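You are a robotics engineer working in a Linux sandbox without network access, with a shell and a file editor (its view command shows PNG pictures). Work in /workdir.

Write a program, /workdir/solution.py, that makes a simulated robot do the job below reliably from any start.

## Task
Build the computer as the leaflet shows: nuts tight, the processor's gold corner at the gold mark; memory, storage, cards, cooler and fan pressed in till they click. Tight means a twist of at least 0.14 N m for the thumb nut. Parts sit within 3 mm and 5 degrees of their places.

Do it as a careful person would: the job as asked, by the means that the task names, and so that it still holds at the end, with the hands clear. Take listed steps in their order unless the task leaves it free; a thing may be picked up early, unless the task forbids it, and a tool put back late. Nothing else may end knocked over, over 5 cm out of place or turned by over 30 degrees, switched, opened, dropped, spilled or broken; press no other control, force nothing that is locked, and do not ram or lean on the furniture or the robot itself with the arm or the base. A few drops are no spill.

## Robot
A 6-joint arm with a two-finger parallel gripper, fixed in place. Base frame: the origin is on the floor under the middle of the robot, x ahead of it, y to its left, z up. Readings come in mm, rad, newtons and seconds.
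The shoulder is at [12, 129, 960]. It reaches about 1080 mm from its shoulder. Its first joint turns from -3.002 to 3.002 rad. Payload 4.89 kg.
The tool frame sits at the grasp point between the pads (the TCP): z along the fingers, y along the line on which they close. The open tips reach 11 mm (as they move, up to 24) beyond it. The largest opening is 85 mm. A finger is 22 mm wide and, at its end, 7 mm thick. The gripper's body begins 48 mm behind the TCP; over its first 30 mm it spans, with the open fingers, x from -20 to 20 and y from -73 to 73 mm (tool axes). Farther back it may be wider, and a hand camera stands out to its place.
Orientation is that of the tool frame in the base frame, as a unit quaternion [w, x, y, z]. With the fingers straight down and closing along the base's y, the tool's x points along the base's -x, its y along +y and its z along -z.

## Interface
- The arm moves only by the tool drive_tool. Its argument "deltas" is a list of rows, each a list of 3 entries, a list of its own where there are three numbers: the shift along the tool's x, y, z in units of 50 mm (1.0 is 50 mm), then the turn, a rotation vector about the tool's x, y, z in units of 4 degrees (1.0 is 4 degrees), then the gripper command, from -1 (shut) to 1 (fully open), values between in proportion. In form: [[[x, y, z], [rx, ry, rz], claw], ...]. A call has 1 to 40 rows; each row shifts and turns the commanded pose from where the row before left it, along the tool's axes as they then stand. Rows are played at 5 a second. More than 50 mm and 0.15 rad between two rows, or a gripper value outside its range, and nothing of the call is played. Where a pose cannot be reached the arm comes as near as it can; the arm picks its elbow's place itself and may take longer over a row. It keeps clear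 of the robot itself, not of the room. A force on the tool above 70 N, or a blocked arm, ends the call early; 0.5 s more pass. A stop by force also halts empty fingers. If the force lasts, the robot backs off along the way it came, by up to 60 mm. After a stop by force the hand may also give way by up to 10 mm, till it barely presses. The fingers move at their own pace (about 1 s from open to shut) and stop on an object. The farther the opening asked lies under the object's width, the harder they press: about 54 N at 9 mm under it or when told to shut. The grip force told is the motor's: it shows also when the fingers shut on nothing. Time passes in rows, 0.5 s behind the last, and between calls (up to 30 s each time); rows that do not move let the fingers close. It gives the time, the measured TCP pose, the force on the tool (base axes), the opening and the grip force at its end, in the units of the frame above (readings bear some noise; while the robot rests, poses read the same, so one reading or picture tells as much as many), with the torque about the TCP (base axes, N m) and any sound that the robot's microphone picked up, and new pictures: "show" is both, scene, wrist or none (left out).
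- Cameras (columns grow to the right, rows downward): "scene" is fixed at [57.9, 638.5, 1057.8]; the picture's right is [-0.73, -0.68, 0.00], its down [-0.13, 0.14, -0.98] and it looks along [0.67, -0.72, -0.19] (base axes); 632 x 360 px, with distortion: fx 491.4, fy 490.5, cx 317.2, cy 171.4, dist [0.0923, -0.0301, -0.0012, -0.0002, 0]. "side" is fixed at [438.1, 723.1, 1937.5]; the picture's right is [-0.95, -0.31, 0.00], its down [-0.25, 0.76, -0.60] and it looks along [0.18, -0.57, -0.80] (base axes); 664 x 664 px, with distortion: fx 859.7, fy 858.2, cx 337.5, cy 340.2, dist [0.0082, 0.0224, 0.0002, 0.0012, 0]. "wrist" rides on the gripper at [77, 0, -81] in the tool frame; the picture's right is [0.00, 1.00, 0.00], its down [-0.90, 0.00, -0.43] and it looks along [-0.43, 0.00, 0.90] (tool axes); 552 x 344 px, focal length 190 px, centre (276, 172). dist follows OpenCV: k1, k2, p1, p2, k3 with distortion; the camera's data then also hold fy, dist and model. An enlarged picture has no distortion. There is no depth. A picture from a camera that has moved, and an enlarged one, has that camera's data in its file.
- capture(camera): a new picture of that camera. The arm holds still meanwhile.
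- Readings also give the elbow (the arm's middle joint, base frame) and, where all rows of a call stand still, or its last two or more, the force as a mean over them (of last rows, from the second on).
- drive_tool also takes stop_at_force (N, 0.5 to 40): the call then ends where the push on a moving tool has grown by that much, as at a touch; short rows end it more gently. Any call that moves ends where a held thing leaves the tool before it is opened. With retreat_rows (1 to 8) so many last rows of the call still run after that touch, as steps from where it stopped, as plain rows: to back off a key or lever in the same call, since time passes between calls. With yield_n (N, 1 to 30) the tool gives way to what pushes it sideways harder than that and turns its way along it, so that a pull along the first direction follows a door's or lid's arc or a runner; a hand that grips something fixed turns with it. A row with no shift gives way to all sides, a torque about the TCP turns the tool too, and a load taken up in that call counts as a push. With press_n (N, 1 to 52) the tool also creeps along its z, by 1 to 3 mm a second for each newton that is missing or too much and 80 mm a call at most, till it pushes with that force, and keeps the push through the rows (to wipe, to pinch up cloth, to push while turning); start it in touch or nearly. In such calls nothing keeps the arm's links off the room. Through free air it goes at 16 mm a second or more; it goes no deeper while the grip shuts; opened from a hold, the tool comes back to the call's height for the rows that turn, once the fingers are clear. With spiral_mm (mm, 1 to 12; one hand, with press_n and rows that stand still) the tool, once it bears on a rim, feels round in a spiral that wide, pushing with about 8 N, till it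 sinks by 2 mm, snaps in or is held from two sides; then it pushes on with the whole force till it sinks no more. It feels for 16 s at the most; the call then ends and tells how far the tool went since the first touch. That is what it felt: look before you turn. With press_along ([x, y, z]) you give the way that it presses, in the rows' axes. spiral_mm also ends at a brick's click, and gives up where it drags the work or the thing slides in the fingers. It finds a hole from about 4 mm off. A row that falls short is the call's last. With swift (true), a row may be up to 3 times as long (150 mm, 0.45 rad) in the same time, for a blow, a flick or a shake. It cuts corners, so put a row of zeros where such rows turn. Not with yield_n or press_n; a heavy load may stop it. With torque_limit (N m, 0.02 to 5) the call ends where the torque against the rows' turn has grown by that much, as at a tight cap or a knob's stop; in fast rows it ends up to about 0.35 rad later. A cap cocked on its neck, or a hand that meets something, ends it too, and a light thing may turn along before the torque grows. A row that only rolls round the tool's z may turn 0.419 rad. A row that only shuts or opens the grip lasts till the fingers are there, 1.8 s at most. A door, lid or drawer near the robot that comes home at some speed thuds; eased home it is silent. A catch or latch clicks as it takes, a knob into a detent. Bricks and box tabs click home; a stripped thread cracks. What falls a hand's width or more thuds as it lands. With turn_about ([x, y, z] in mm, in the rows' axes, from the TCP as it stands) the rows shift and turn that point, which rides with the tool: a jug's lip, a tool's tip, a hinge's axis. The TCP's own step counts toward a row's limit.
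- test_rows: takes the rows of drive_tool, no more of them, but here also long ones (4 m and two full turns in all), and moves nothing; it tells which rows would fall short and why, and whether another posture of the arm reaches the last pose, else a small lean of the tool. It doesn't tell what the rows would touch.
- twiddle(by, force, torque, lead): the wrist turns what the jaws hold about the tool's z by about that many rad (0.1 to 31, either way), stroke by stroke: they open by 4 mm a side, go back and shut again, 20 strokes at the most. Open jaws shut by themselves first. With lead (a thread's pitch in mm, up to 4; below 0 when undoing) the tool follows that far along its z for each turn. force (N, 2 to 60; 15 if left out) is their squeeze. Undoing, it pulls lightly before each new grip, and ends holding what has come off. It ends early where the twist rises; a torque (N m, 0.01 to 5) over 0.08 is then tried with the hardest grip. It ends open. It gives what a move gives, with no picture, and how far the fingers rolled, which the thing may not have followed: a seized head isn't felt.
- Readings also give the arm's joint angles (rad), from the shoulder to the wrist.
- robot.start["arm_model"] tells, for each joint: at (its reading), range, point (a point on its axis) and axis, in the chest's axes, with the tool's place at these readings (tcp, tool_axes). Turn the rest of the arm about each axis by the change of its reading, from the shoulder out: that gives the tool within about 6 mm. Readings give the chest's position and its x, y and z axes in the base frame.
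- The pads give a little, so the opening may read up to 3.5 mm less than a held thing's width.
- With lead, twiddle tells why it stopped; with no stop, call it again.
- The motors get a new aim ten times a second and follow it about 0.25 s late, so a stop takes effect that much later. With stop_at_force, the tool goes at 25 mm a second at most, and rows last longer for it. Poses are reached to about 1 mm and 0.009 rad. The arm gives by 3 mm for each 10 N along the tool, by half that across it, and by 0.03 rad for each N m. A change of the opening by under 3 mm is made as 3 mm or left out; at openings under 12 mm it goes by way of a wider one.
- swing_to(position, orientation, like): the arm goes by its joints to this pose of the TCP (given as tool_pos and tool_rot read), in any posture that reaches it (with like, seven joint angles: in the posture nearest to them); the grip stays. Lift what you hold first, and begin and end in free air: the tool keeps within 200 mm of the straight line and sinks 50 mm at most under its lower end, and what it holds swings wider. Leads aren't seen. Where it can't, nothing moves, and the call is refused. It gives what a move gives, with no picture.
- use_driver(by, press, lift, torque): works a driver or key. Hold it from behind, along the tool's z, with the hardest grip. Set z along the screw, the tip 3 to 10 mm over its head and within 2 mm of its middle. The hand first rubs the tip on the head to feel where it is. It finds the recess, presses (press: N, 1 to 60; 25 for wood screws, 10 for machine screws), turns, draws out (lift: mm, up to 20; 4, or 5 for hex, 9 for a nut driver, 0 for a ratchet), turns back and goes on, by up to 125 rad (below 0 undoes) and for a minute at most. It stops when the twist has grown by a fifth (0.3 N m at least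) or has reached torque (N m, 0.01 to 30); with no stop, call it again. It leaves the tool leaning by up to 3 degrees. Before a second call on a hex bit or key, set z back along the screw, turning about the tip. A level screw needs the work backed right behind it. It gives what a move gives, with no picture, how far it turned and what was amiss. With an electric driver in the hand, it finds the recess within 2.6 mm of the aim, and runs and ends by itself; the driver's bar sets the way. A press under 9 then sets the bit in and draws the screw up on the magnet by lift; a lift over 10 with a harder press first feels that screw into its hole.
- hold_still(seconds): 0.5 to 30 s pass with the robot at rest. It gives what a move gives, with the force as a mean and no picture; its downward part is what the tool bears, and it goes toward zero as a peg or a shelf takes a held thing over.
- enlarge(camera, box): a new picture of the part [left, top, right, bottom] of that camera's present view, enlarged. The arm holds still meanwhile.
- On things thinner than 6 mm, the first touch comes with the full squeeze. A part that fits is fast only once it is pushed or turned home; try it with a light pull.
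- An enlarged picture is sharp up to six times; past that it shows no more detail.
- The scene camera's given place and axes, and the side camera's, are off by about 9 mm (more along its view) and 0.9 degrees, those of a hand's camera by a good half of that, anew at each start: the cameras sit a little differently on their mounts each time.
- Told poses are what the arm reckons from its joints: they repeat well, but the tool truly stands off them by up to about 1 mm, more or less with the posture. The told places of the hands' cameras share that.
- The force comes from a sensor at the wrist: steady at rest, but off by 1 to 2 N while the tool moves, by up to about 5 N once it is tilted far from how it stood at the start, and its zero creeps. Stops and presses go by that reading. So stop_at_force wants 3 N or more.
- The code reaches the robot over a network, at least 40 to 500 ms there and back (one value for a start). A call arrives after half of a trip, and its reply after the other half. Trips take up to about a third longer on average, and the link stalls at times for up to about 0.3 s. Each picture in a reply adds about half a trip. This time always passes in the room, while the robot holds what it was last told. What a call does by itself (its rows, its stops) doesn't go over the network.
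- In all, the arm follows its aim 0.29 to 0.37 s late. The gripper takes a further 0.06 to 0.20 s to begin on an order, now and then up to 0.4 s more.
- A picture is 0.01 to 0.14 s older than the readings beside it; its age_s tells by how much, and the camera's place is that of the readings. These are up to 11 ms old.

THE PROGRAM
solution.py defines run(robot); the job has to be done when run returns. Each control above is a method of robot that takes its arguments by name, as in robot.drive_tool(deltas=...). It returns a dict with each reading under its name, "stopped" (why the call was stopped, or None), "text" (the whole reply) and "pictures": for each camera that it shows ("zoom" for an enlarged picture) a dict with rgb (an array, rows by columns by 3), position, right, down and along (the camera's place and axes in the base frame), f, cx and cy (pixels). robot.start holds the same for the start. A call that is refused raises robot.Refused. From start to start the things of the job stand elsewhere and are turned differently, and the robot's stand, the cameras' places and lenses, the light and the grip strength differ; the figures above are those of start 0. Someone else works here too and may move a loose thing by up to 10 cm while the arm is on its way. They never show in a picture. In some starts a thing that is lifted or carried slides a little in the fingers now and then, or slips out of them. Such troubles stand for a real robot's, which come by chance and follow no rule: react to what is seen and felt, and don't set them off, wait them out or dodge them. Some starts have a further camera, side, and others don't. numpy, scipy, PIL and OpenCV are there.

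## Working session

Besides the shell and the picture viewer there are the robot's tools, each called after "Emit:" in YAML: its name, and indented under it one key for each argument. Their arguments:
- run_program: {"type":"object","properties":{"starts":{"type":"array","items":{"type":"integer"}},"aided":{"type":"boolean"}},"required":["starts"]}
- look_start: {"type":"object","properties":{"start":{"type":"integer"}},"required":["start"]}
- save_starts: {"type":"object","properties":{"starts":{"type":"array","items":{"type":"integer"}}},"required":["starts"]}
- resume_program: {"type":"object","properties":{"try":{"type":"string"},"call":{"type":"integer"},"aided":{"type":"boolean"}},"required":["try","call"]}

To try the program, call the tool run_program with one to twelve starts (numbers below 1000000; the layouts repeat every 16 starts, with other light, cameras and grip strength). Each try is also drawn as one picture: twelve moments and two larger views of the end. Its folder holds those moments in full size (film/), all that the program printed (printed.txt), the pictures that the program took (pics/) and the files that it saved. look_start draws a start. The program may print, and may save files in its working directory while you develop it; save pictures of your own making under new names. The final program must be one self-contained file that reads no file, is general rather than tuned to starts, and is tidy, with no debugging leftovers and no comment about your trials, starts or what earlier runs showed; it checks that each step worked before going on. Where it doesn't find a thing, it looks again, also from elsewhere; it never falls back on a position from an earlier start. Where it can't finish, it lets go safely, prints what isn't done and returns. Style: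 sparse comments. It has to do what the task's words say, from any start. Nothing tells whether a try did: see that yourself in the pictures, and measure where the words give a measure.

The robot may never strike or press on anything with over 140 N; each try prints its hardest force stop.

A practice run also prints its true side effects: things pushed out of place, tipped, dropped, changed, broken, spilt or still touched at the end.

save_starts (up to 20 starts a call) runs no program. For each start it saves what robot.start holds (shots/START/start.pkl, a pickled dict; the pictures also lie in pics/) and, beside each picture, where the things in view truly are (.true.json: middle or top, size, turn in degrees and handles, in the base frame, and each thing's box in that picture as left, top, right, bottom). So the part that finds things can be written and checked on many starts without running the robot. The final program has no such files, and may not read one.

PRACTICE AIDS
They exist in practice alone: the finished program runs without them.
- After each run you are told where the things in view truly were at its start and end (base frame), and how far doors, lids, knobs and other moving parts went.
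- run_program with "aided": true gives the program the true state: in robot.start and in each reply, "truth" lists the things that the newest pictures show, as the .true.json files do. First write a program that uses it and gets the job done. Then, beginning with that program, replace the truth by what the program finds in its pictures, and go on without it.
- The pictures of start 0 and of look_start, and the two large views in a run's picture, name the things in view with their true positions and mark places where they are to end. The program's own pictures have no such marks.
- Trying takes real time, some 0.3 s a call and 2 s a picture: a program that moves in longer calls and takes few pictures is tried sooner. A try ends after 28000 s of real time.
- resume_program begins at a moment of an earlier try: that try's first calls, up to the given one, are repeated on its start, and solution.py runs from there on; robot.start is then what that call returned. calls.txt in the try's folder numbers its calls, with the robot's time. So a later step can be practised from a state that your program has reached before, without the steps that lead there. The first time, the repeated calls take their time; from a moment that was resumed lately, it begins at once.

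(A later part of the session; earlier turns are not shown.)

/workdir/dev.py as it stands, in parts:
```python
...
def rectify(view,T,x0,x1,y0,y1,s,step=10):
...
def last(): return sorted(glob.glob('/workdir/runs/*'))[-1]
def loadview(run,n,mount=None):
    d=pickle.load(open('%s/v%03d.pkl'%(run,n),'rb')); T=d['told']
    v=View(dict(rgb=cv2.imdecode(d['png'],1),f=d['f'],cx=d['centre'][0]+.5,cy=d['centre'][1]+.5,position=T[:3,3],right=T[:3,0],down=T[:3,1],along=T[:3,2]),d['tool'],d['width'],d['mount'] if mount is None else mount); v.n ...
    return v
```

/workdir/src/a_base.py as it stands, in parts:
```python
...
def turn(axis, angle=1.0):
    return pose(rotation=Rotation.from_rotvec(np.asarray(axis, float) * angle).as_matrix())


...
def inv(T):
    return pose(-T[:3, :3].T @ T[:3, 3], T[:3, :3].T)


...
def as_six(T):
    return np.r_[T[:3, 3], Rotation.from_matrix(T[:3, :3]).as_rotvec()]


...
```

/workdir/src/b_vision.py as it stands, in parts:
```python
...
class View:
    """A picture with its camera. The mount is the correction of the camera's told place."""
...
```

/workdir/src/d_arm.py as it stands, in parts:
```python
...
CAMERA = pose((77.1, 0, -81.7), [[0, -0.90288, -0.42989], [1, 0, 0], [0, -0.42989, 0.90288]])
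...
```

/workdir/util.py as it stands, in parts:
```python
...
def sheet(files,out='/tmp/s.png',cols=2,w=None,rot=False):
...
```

```bash
cd /workdir; d=$(ls -d runs/*|tail -1); cut -c1-175 $d/log.txt | grep -v view | head -44; python3 - <<'EOF'
from dev import *
r=last()
for n in range(1,17,2):
    v=loadview(r,n); print(as_six(inv(CAMERA)@inv(v.tool)@v.told)*[1,1,1,1e3,1e3,1e3],end=' ')
ims=[]
for n in('gpu0','gpu1','gpu2','net0','net1','net2','mem0','drive0','mem2'):
    p=pickle.load(open(f'{r}/{n}.pkl','rb')); v=View(p,p['tool'],10,np.eye(4))
    ims.append(rectify(v,p['tool']@(turn(Z,np.pi/2) if n[-1]=='2' else np.eye(4))@turn(X,-np.pi/2),-80,80,-85,15,4))
sheet(ims,'/tmp/a.png',cols=3)
ims=[]
for n in('hand0','hand1'):
    p=pickle.load(open(f'{r}/{n}.pkl','rb')); v=View(p,p['tool'],10,np.eye(4))
    ims.append(rectify(v,p['tool']@(turn(Z,np.pi/2) if n[-1]=='1' else np.eye(4))@turn(X,-np.pi/2),-140,140,-40,260,2,20))
sheet(ims,'/tmp/b.png',cols=2)
EOF
```

```text
[455.   352.62 982.99] -0.836364282122091
  3.2 n8 at [ 599.3 -101.1  999.8] e [ 0.7 -1.1  0.2] [ 0 -2  0] F [-0.6 -0.1 -0.1] M [ 0.01 -0.08 -0.01] w 85.3 g 0  
  6.9 n15 at [454.3 351.7 882.5] e [ 1.1 -0.2  0.5] [ 0  0 -4] F [-0.5  0.7  0.3] M [ 0.   -0.1  -0.01] w 85.3 g 0  
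  11.6 n15 at [454.9 352.4 882.4] e [-0.1 -0.2  0.6] [-2  1 -5] F [-0.4  0.3  0.4] M [-0.03 -0.07  0.  ] w 85.3 g 0  
  16.6 n21 at [ 822.3 -363.2  935.2] e [-0.   0.4 -0.2] [ 3  6 -3] F [-0.9 -0.4  0.2] M [ 0.03 -0.13 -0.01] w 40.5 g 0  
  18.3 n5 at [ 822.4 -363.4  845.6] e [-0.2  0.5 -0.6] [ 0  3 -6] F [-0.1 -0.1  0.1] M [-0.07 -0.07  0.  ] w 40.5 g 0  
  20.3 n1 at [ 822.3 -363.5  815.1] e [-0.3  0.4 -0.1] [ 1  1 -6] F [-0.4  0.4  0.2] M [-0.07 -0.07  0.  ] w 40.5 g 0 {'stop_at_force': 6} 
  22.2 n2 at [ 822.3 -363.4  815.1] e [-0.2  0.4 -0.1] [ 0  3 -6] F [-0.3  0.4  0.5] M [-0.1  -0.04  0.  ] w 16.0 g 59  
  23.9 n1 at [ 822.4 -363.2  840.3] e [ 0.   0.5 -0.3] [ 1  4 -6] F [-0.5  0.2 -1.9] M [-0.03 -0.08 -0.02] w 16.0 g 60 {'stop_at_force': 25} 
  25.6 n5 at [ 822.6 -363.1  945.6] e [ 0.1  0.7 -0.6] [ 1  4 -6] F [-0.8  0.2 -1.1] M [-0.03 -0.12 -0.02] w 16.0 g 60  
  31.1 n23 at [ 453.5  352.8 1022.8] e [-1.  -1.1  0.2] [ 1 -2 -4] F [-0.8  0.6 -1. ] M [ 0.05 -0.1  -0.01] w 15.5 g 60  
  32.3 n27 at [ 454.2  351.8 1023.1] e [ 1.1 -0.1 -0.1] [   -2    -4 -2965] F [-0.5 -0.1 -1.6] M [ 0.01 -0.09  0.  ] w 15.5 g 60  out of reach, approached as far as the arm ca
  33.3 n15 at [ 455.2  350.9 1022.6] e [-1.4 -1.   0.4] [   3    1 1757] F [-0.2 -0.3 -1.5] M [ 0.04 -0.05 -0.01] w 15.5 g 60  out of reach, approached as far as the arm can: 
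  34.3 n21 at [ 445.8  347.  1021.4] e [ 710.2 -376.1  -76.4] [   9    3 1022] F [ 0.1  0.  -1.4] M [ 0.01 -0.01 -0.02] w 15.5 g 60  out of reach, approached as far as the arm
  35.6 n3 at [445.1 347.6 916.8] e [ 710.8 -376.8  -76.8] [   6    3 1022] F [-0.9  0.5 -1.6] M [-0.07 -0.15  0.  ] w 15.5 g 60  
  37.3 n1 at [445.5 347.6 891.7] e [ 710.8 -376.4  -76.7] [   6    3 1022] F [-0.4  0.4 -1. ] M [-0.06 -0.08  0.  ] w 15.5 g 59 {'stop_at_force': 6} 
  38.8 n2 at [445.4 347.6 891.7] e [ 710.8 -376.5  -76.7] [   6    3 1022] F [-0.5  0.2  0.2] M [-0.04 -0.03  0.  ] w 40.0 g 0  heard: thud, thud, thud
  40.0 n3 at [ 445.7  346.6 1012. ] e [ 709.8 -376.2  -77. ] [   6    6 1022] F [ 0.2  0.5 -0.1] M [-0.08  0.01 -0.02] w 40.0 g 0  heard: thud, thud
swing time: 44.1 [ 0.    0.5   0.2  -0.    2.83  2.83]
  46.3 n3 at [ 775.1 -296.7  917.1] e [-0.5  0.2 -0.1] [0 3 3] F [-0.3  0.7  0.6] M [-0.1  -0.06 -0.01] w 24.8 g 0  
  48.0 n5 at [ 775.  -296.6  826.5] e [-0.4  0.1  0.5] [0 3 3] F [-0.4 -0.1  0.2] M [-0.01 -0.17 -0.01] w 24.8 g 0  
  50.1 n1 at [ 775.3 -296.8  797. ] e [-0.6  0.4  0. ] [0 3 3] F [-0.4  0.2  0.3] M [-0.04 -0.06  0.  ] w 24.8 g 0 {'stop_at_force': 6} 
  51.8 n2 at [ 774.  -296.8  796.9] e [-0.6 -0.9  0.1] [6 3 3] F [-3.   0.5  0.5] M [-0.05  0.07  0.03] w 4.8 g 57  
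  53.5 n1 at [ 774.9 -296.9  822.1] e [-0.7 -0.  -0.1] [0 3 3] F [-0.2  0.5 -0.1] M [-0.07 -0.04 -0.01] w 4.8 g 57 {'stop_at_force': 25} 
  55.2 n5 at [ 775.5 -296.9  926.7] e [-0.7  0.6  0.3] [0 3 3] F [-0.4  0.3  0.3] M [ 0.   -0.04 -0.02] w 4.8 g 56  
  60.3 n21 at [ 454.6  351.8 1023.6] e [-0.8  0.3 -0.6] [ 0  0 -2] F [-0.5  0.4 -0.1] M [ 0.01  0.   -0.01] w 4.8 g 57  
  61.5 n27 at [ 455.4  350.7 1023.5] e [ 1.  -1.7 -0.5] [    0     0 -2958] F [ 0.  -0.2 -0.2] M [ 0.01  0.   -0.02] w 4.8 g 57  out of reach, approached as far as the arm can
  62.5 n15 at [ 455.4  350.7 1023.5] e [-1.7 -1.  -0.5] [   0    0 1754] F [-0.1 -0.3  0. ] M [ 0.02 -0.02 -0.02] w 4.8 g 57  out of reach, approached as far as the arm can: r
  63.5 n19 at [ 447.5  346.  1022.5] e [ 642.2 -327.4  -95.5] [   9    3 1028] F [-0.3  0.5  0.1] M [-0.06 -0.04 -0.01] w 4.8 g 57  out of reach, approached as far as the arm 
  65.6 n3 at [445.9 347.4 917.2] e [ 643.6 -329.   -95.2] [   9    3 1020] F [-0.2 -0.3  0.1] M [ 0.05 -0.04  0.  ] w 4.8 g 56  
  67.3 n1 at [446.4 347.5 893.1] e [ 643.7 -328.5  -96.1] [   9    3 1020] F [-0.3 -0.2  0. ] M [ 0.01 -0.05 -0.01] w 4.8 g 57 {'stop_at_force': 6} 
  68.8 n2 at [446.5 347.4 892.3] e [ 643.6 -328.4  -95.3] [   9    3 1020] F [-0.5  0.1  0. ] M [-0.02 -0.08 -0.01] w 24.8 g 0  heard: thud, thud, thud
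  70.3 n3 at [ 446.8  346.4 1012.9] e [ 642.6 -328.1  -95.9] [   7    4 1020] F [-0.2  0.4 -0.1] M [-0.06 -0.03 -0.02] w 24.8 g 0  
swing time: 73.6 [-0.2  -0.2   0.1  -1.41  1.41  0.  ]
  74.9 n3 at [ 774.7 -404.5  935.4] e [ 0.7 -0.2 -0.4] [-1  4  0] F [-0.6 -0.5 -0.1] M [ 0.06 -0.09 -0.01] w 24.8 g 0  
  76.6 n5 at [ 775.5 -404.7  845.4] e [ 0.5  0.6 -0.4] [-3  0  0] F [-0.   0.   0.1] M [ 0.01 -0.03 -0.01] w 24.8 g 0  
  78.7 n1 at [ 774.9 -404.8  815.3] e [ 0.4 -0.  -0.3] [-3  0  0] F [-0.3 -0.3  0.7] M [ 0.04 -0.06 -0.01] w 24.8 g 0 {'stop_at_force': 6} 
  80.4 n2 at [ 774.9 -404.8  815.3] e [ 0.4 -0.  -0.3] [-3  0  0] F [-0.3 -0.2  0.2] M [ 0.   -0.07  0.  ] w 6.9 g 59  
  82.1 n1 at [ 774.8 -404.7  839.8] e [ 0.5 -0.1  0.2] [-3  0  0] F [-0.5  0.  -0.2] M [-0.01 -0.07 -0.02] w 6.9 g 60 {'stop_at_force': 25} 
  83.8 n5 at [ 774.9 -404.7  944.8] e [ 0.5 -0.   0.2] [-3  0  0] F [-1.   0.2  0.1] M [ 0.01 -0.1  -0.02] w 6.9 g 59  
  89.3 n23 at [ 454.3  353.  1022.9] e [-0.3 -0.7  0.1] [ 0  4 -7] F [-0.6  0.7  0.1] M [ 0.03 -0.08 -0.01] w 6.9 g 59  
  90.5 n27 at [ 455.   352.3 1022.6] e [ 0.2 -0.2  0.4] [    7    -1 -2956] F [ 0.   0.  -0.1] M [ 0.   -0.01 -0.02] w 6.9 g 59  out of reach, approached as far as the arm can
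  91.5 n15 at [ 455.5  351.5 1022.5] e [-1.2 -0.4  0.5] [  -3    4 1756] F [-0.5  0.2 -0.1] M [-0.03 -0.08 -0.01] w 6.9 g 60  out of reach, approached as far as the arm can: r
  92.4 n21 at [ 446.4  347.8 1021.8] e [ 753.  -328.5  -76.8] [   7    7 1022] F [-0.5  0.8 -0.1] M [-0.1  -0.07 -0.02] w 6.9 g 60  out of reach, approached as far as the arm 
[-0.17  0.46  0.35 -1.39 -2.34  0.03] [-0.48  0.27  0.49 -2.27 -1.61  0.67] [-0.12  0.55  0.39  0.17 -1.71 -0.49] [-0.42  0.82  0.3  -0.33 -1.65 -0.77] [-0.47  0.9   0.43 -0.58 -1.79 -0.89] [-0.17  0.4   0.08 -0.45 -2.31 -1.12] [-0.52  0.43  0.31 -1.49 -0.4  -0.29] [-0.42  0.34  0.26 -1.58 -0.62 -0.55] 
```

View /tmp/a.png

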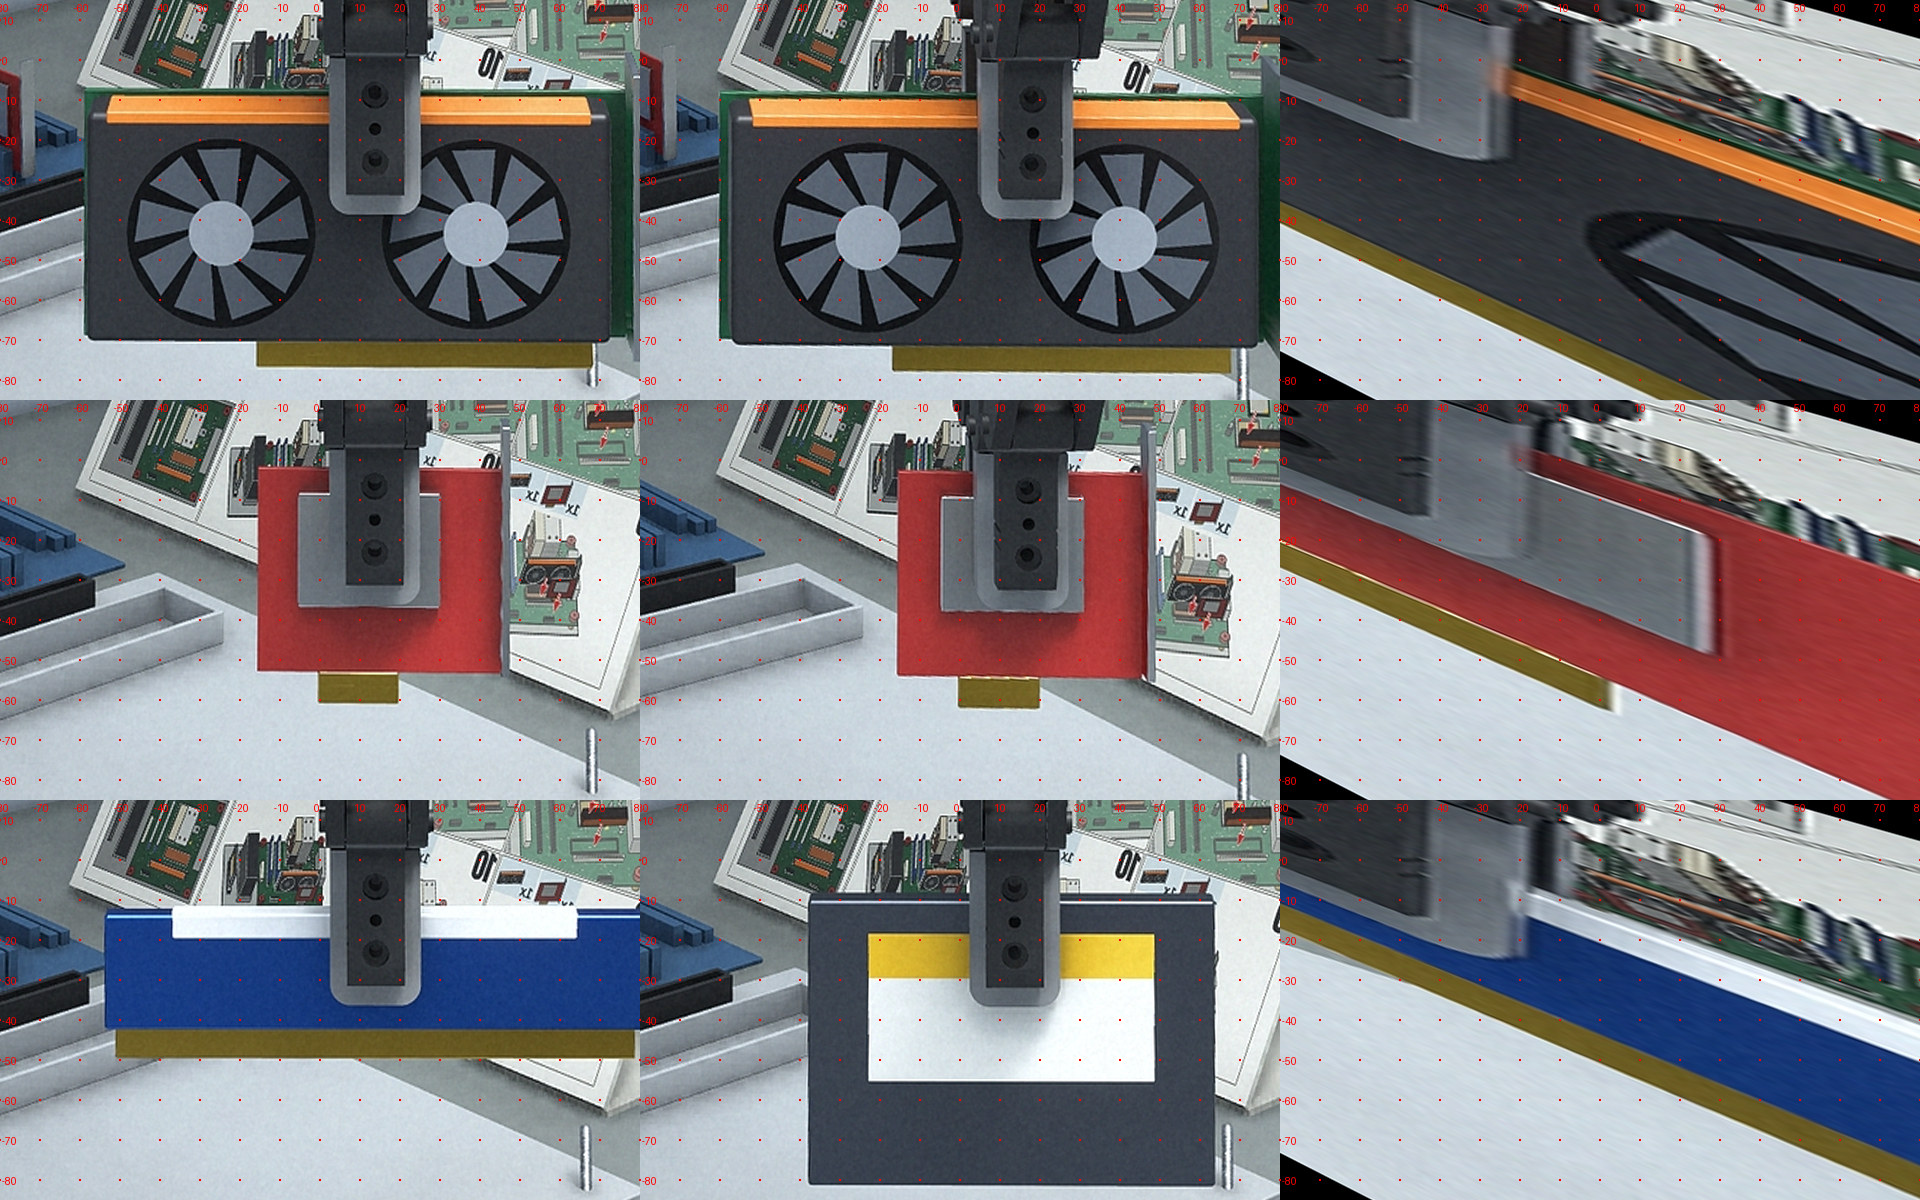

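View /tmp/b.png

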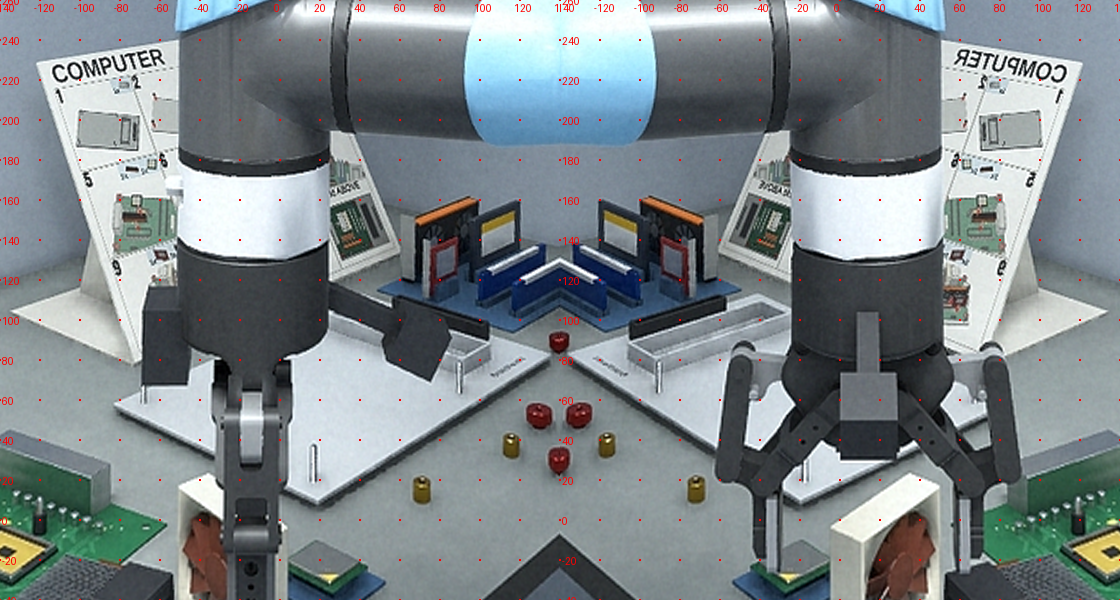

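```bash
cd /workdir; ls; cat mk.sh; cat src/a_base.py
```

```text
__pycache__
dev.py
exp
exp_head.py
mk.sh
pics
runs
shots
solution.py
src
start0
util.py
#!/bin/bash
# mk.sh exp.py : dev build = src + dev layer + experiment (overrides run)
cat src/[a-z]_*.py $1 > solution.py; python3 -m py_compile solution.py
"""Builds the computer of the leaflet. Lengths are in mm, angles in rad, poses are 4x4 matrices."""
import cv2
import numpy as np
from scipy.spatial.transform import Rotation

X, Y, Z = np.eye(3)
DEG = np.pi / 180


class Failed(Exception):
    """A step that could not be done."""


def unit(v):
    return v / np.linalg.norm(v, axis=-1, keepdims=True)


def pose(p=(0, 0, 0), rotation=None):
    T = np.eye(4)
    T[:3, 3] = p
    if rotation is not None:
        T[:3, :3] = rotation
    return T


def shift(x=0.0, y=0.0, z=0.0):
    return pose((x, y, z))


def turn(axis, angle=1.0):
    return pose(rotation=Rotation.from_rotvec(np.asarray(axis, float) * angle).as_matrix())


def flat(x, y, z, yaw):
    return shift(x, y, z) @ turn(Z, yaw)


def inv(T):
    return pose(-T[:3, :3].T @ T[:3, 3], T[:3, :3].T)


def apply(T, points):
    return np.asarray(points, float) @ T[:3, :3].T + T[:3, 3]


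def nudge(six):
    return pose(six[:3], Rotation.from_rotvec(six[3:]).as_matrix())


def as_six(T):
    return np.r_[T[:3, 3], Rotation.from_matrix(T[:3, :3]).as_rotvec()]


def yaw_of(T):
    return np.arctan2(T[1, 0], T[0, 0])


def wrap(angle, period=2 * np.pi):
    return (angle + period / 2) % period - period / 2


def gap(A, B):
    """Distance and angle between two poses."""
    d = as_six(inv(A) @ B)
    return np.linalg.norm(d[:3]), np.linalg.norm(d[3:])


def raised(T, height):
    return shift(z=height) @ T


def blend(A, B, t):
    rotation = A[:3, :3] @ Rotation.from_rotvec(as_six(inv(A) @ B)[3:] * t).as_matrix()
    return pose(A[:3, 3] * (1 - t) + B[:3, 3] * t, rotation)
```

```bash
cd /workdir; cat src/b_vision.py
```

```text
# ---------------------------------------------------------------- edge models

class Shape:
    """Edge samples of a part, and the boxes that hide them."""

    def __init__(self, step=2.0):
        self.step = step
        self.points, self.tangents, self.bulge = np.zeros((0, 3)), np.zeros((0, 3)), np.zeros(0)
        self.low, self.high = np.zeros((0, 3)), np.zeros((0, 3))

    def add(self, points, tangents, bulge=0.0):
        self.points = np.vstack([self.points, points])
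        self.tangents = np.vstack([self.tangents, np.broadcast_to(tangents, points.shape)])
        self.bulge = np.r_[self.bulge, np.full(len(points), bulge)]
        return self

    def line(self, a, b, bulge=0.0):
        a, b = np.array(a, float), np.array(b, float)
        length = np.linalg.norm(b - a)
        if length > 2.5:
            t = np.linspace(1 / length, 1 - 1 / length, max(2, int(length / self.step)))
            self.add(a + t[:, None] * (b - a), (b - a) / length, bulge)
        return self

    def loop(self, corners):
        for a, b in zip(corners, corners[1:] + corners[:1]):
            self.line(a, b)
        return self

    def rect(self, x0, x1, y0, y1, z):
        return self.loop([(x0, y0, z), (x1, y0, z), (x1, y1, z), (x0, y1, z)])

    def circle(self, centre, radius, u=X, v=Y):
        a = np.linspace(0, 2 * np.pi, max(16, int(2 * np.pi * radius / self.step)), endpoint=False)[:, None]
        return self.add(centre + radius * (np.cos(a) * u + np.sin(a) * v), np.cos(a) * v - np.sin(a) * u)

    def solid(self, x0, x1, y0, y1, z0, z1):
        self.low = np.vstack([self.low, (x0, y0, z0)])
        self.high = np.vstack([self.high, (x1, y1, z1)])
        return self

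    def box(self, x0, x1, y0, y1, z0, z1, foot=True):
        self.rect(x0, x1, y0, y1, z1)
        if foot:
            self.rect(x0, x1, y0, y1, z0)
        for x in (x0, x1):
            for y in (y0, y1):
                self.line((x, y, z0), (x, y, z1))
        return self.solid(x0, x1, y0, y1, z0, z1)

    def rod(self, x, y, z0, z1, radius):
        for bulge in (radius, -radius):
            self.line((x, y, z0), (x, y, z1), bulge)
        return self

    def drum(self, x, y, z0, z1, radius, foot=True):
        self.rod(x, y, z0, z1, radius).circle((x, y, z1), radius)
        if foot:
            self.circle((x, y, z0), radius)
        for a in np.radians([15, 35, 55, 75]):
            dx, dy = radius * np.cos(a), radius * np.sin(a)
            self.solid(x - dx, x + dx, y - dy, y + dy, z0, z1)
        return self

    def hides(self, eye, points, margin=-0.15):
        """Which of the points are out of sight from the eye, all in the shape's frame."""
        if not len(self.low) or not len(points):
            return np.zeros(len(points), bool)
        ray = (points - eye)[:, None, :]
        ray = np.where(np.abs(ray) < 1e-9, 1e-9, ray)
        a, b = (self.low - margin - eye) / ray, (self.high + margin - eye) / ray
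        near, far = np.minimum(a, b).max(2), np.maximum(a, b).min(2)
        return ((near < far) & (near < 1) & (far > 0)).any(1)


class View:
    """A picture with its camera. The mount is the correction of the camera's told place."""

    def __init__(self, picture, tool, width, mount):
        self.rgb = np.ascontiguousarray(picture['rgb'])
        self.f, self.centre = picture['f'], np.array([picture['cx'], picture['cy']]) - 0.5
        axes = np.stack([picture[k] for k in ('right', 'down', 'along')], 1).astype(float)
        self.told = pose(picture['position'], Rotation.from_matrix(axes).as_matrix())
        self.tool, self.width, self.mount = tool, width, mount
        self.size = np.array(self.rgb.shape[1::-1])
        self.blurred = {}

    @property
    def camera(self):
        return self.told @ self.mount

    def pixels(self, local):
        return self.f * local[..., :2] / np.maximum(local[..., 2:], 1) + self.centre

    def project(self, points):
        return self.pixels(apply(inv(self.camera), points))

    def on_level(self, uv, z):
        camera = self.camera
        uv = (np.asarray(uv, float) - self.centre) / self.f
        ray = np.concatenate([uv, np.ones(uv.shape[:-1] + (1,))], -1) @ camera[:3, :3].T
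        return camera[:3, 3] + ray * (z - camera[2, 3]) / ray[..., 2:]

    def inside(self, uv, border=0):
        return ((uv >= border) & (uv <= self.size - 1 - border)).all(-1)

    def sample(self, uv, blur=0.7):
        """Colours at these pixels, on a scale that lifts the dark ones."""
        if blur not in self.blurred:
            self.blurred[blur] = cv2.GaussianBlur(16 * np.sqrt(self.rgb.astype(np.float32) + 8), (0, 0), blur)
        flat_uv = uv.reshape(-1, 2).astype(np.float32)
        grid = np.zeros((-(-len(flat_uv) // 1024) * 1024, 2), np.float32)
        grid[:len(flat_uv)] = flat_uv
        colours = cv2.remap(self.blurred[blur], grid.reshape(-1, 1024, 2), None, cv2.INTER_LINEAR,
                            borderMode=cv2.BORDER_REPLICATE)
        return colours.reshape(-1, 3)[:len(flat_uv)].reshape(uv.shape[:-1] + (3,))

    def blocked(self, points, others=()):
        """Which points the hand or the other (shape, pose) pairs cover."""
        hidden = np.zeros(len(points), bool)
        for shape, T, margin in [(hand_shape(self.width), self.tool, 0.3)] + [(s, T, -0.1) for s, T in others]:
            back = inv(T)
            hidden |= shape.hides(apply(back, self.camera[:3, 3]), apply(back, points), margin)
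        return hidden

    def outline(self, shape, T, others=()):
        """The shape's edge points and tangents that this view should show, in the shape's frame."""
        eye = apply(inv(T), self.camera[:3, 3])
        side = np.cross(shape.tangents, unit(shape.points - eye))
        slant = np.linalg.norm(side, axis=1)
        points = shape.points + shape.bulge[:, None] * side / np.maximum(slant, 1e-6)[:, None]
        local = apply(inv(self.camera) @ T, points)
        keep = np.flatnonzero(self.inside(self.pixels(local), 4) & (local[:, 2] > 20) & (slant > 0.25))
        keep = keep[~shape.hides(eye, points[keep])]
        keep = keep[~self.blocked(apply(T, points[keep]), others)]
        return points[keep], shape.tangents[keep]

    def edges_near(self, T, points, tangents, reach):
        """Pixel, normal, mm per pixel, and offsets and strengths of the edges that cross each normal."""
        to_camera = inv(self.camera) @ T
        local = apply(to_camera, points)
        uv = self.pixels(local)
        along = unit(self.pixels(apply(to_camera, points + 0.2 * tangents)) - uv)
        normal = along[:, ::-1] * (1, -1)
        scale = local[:, 2] / self.f
        half = int(np.clip(reach / np.median(scale), 3, 60)) + 2
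        steps = np.arange(-half, half + 1.0)
        spread = np.linspace(-1, 1, 5)[:, None] * np.clip(0.7 / np.median(scale), 1, 4)
        profile = self.sample(uv[:, None, None] + steps[:, None, None] * normal[:, None, None]
                              + spread * along[:, None, None]).mean(2)
        slope = np.linalg.norm(profile[:, 2:] - profile[:, :-2], axis=2) / 2
        a, b, c = slope[:, :-2], slope[:, 1:-1], slope[:, 2:]
        peak = (b > a) & (b >= c) & (b > 2.0)
        offset = steps[2:-2] + 0.5 * (a - c) / np.minimum(a - 2 * b + c, -1e-6)
        peak &= self.inside(uv[:, None] + offset[..., None] * normal[:, None], 1.5)
        return uv, normal, scale, offset, np.where(peak, b, 0)


def tip_reach(width):
    return np.interp(width, (0, 15, 25, 40, 55, 70, 85.3), (24.3, 24.6, 24.3, 23.0, 20.4, 16.5, 11.1))


def hand_shape(width):
    hand, half, tip = Shape(), width / 2, tip_reach(width)
    for inner, outer, x, back, front in ((0, 7.5, 11, 38, 0), (7, 14, 9, 45, 13), (2, 30, 19, 70, 42)):
        hand.solid(-x, x, half + inner, half + outer, tip - back, tip - front)
        hand.solid(-x, x, -half - outer, -half - inner, tip - back, tip - front)
    return hand.solid(-20, 20, -50 - half / 2, 50 + half / 2, -78, -46).solid(-38, 38, -42, 42, -160, -70)


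PLANAR = (50, 50, 1e-3, 1e-6, 1e-6, 1)
LEVEL = (50, 50, 2, 1e-6, 1e-6, 1)


class Fit:
    """A shape's pose, fitted to the edges in some views. Slack is how far each of its six coordinates may stray."""

    def __init__(self, shape, T, views, slack=PLANAR, others=(), frame=None):
        self.shape, self.T, self.views, self.others = shape, T, views, others
        self.frame = np.eye(4) if frame is None else frame
        self.start, self.slack = T, np.array(slack, float)
        self.seen, self.support, self.sigma = 0, 0.0, np.full(6, np.inf)

    def measure(self, reach):
        self.marks = []
        for view in self.views:
            points, tangents = view.outline(self.shape, self.T, self.others)
            if len(points):
                self.marks.append((view, points) + view.edges_near(self.T, points, tangents, reach))

    def equations(self, width):
        """Normal equations for the pose (first six) and the camera's mount (last six)."""
        H, g, seen, near = np.zeros((12, 12)), np.zeros(12), 0, 0.0
        for view, points, uv, normal, scale, offset, strength in self.marks:
            to_camera = inv(view.camera) @ self.T
            local = apply(to_camera, points)
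            miss = (offset - ((view.pixels(local) - uv) * normal).sum(1)[:, None]) * scale[:, None]
            spread = np.maximum(width, 0.7 * scale)[:, None]
            weight = strength / (strength + 6) * np.exp(-0.5 * (miss / spread) ** 2)
            rows = np.arange(len(points))
            best = weight.argmax(1)
            miss, weight = miss[rows, best], weight[rows, best]
            pull = np.c_[normal, -(normal * local[:, :2]).sum(1) / local[:, 2]]
            own = pull @ to_camera[:3, :3] @ self.frame[:3, :3]
            J = np.c_[own, np.cross(apply(inv(self.frame), points), own), -pull, -np.cross(local, pull)]
            trust = weight / np.maximum(0.5, 1.5 * scale) ** 2
            H += J.T @ (J * trust[:, None])
            g += J.T @ (miss * trust)
            seen += len(points)
            near += ((np.abs(miss) < np.maximum(0.5, 1.2 * scale)) & (weight > 0.03)).sum()
        self.seen, self.support = seen, near / max(seen, 1)
        strayed = as_six(inv(self.start @ self.frame) @ self.T @ self.frame)
        H[:6, :6] += np.diag(self.slack ** -2)
        g[:6] -= strayed / self.slack ** 2
        return H, g

    def move(self, six):
        self.T = self.T @ self.frame @ nudge(six) @ inv(self.frame)

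    def refine(self, widths=(1.0, 0.5, 0.3)):
        for width in widths:
            self.measure(3 * width + 0.5)
            for _ in range(6):
                H, g = self.equations(width)
                self.move(np.linalg.solve(H[:6, :6], g[:6]))
        self.sigma = np.sqrt(np.diag(np.linalg.inv(H[:6, :6])))
        return self

    def search(self, spans, grain):
        """Moves to the best pose on a grid that reaches spans either way in each of the six coordinates."""
        sights = [(view,) + view.outline(self.shape, self.T, self.others) for view in self.views]
        sights = [s for s in sights if len(s[1]) > 3]
        if not sights:
            return self
        arm = np.sqrt(np.mean(apply(inv(self.frame), np.vstack([s[1] for s in sights])) ** 2) * 3)
        axes = [np.linspace(-s, s, 2 * int(np.ceil(s * (arm if k > 2 else 1) / grain)) + 1)
                for k, s in enumerate(spans)]
        grid = np.stack(np.meshgrid(*axes, indexing='ij'), -1).reshape(-1, 6)
        turns = Rotation.from_rotvec(grid[:, 3:]).as_matrix().astype(np.float32)
        score = np.zeros(len(grid))
        total = sum(len(s[1]) for s in sights)
        for view, points, tangents in sights:
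            pick = np.linspace(0, len(points) - 1, min(len(points), 3 + 260 * len(points) // total)).astype(int)
            to_camera = (inv(view.camera) @ self.T @ self.frame).astype(np.float32)
            points, tangents = apply(inv(self.frame), points[pick]), tangents[pick] @ self.frame[:3, :3]
            blur = round(max(0.8, 0.5 * grain * view.f / np.median(apply(to_camera, points)[:, 2])), 1)
            for i in range(0, len(grid), 1000):
                R = (to_camera[:3, :3] @ turns[i:i + 1000]).transpose(0, 2, 1)
                local = points @ R + apply(to_camera, grid[i:i + 1000, :3])[:, None]
                uv = view.pixels(local)
                normal = unit(view.pixels(local + 0.2 * tangents @ R) - uv)[..., ::-1] * (blur, -blur)
                step = np.linalg.norm(view.sample(uv + normal, blur) - view.sample(uv - normal, blur), axis=2)
                score[i:i + 1000] += (step / (step + 15) * view.inside(uv)).sum(1)
        self.move(grid[score.argmax()])
        return self


def calibrate(fits, mount, widths=(2.0, 1.0, 0.5, 0.3)):
    """Fits the poses and, in place, the mount that their views share."""
    slack = np.array([8, 8, 8, 0.02, 0.02, 0.02])
    for width in widths:
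        for fit in fits:
            fit.measure(3 * width + 0.5)
        for _ in range(6):
            n = 6 * len(fits)
            H, g = np.zeros((n + 6, n + 6)), np.zeros(n + 6)
            for k, fit in enumerate(fits):
                index = np.r_[6 * k:6 * k + 6, n:n + 6]
                part, pull = fit.equations(width)
                H[np.ix_(index, index)] += part
                g[index] += pull
            H[n:, n:] += np.diag(slack ** -2)
            g[n:] -= as_six(mount) / slack ** 2
            step = np.linalg.solve(H, g)
            for k, fit in enumerate(fits):
                fit.move(step[6 * k:6 * k + 6])
            mount[:] = mount @ nudge(step[n:])
```

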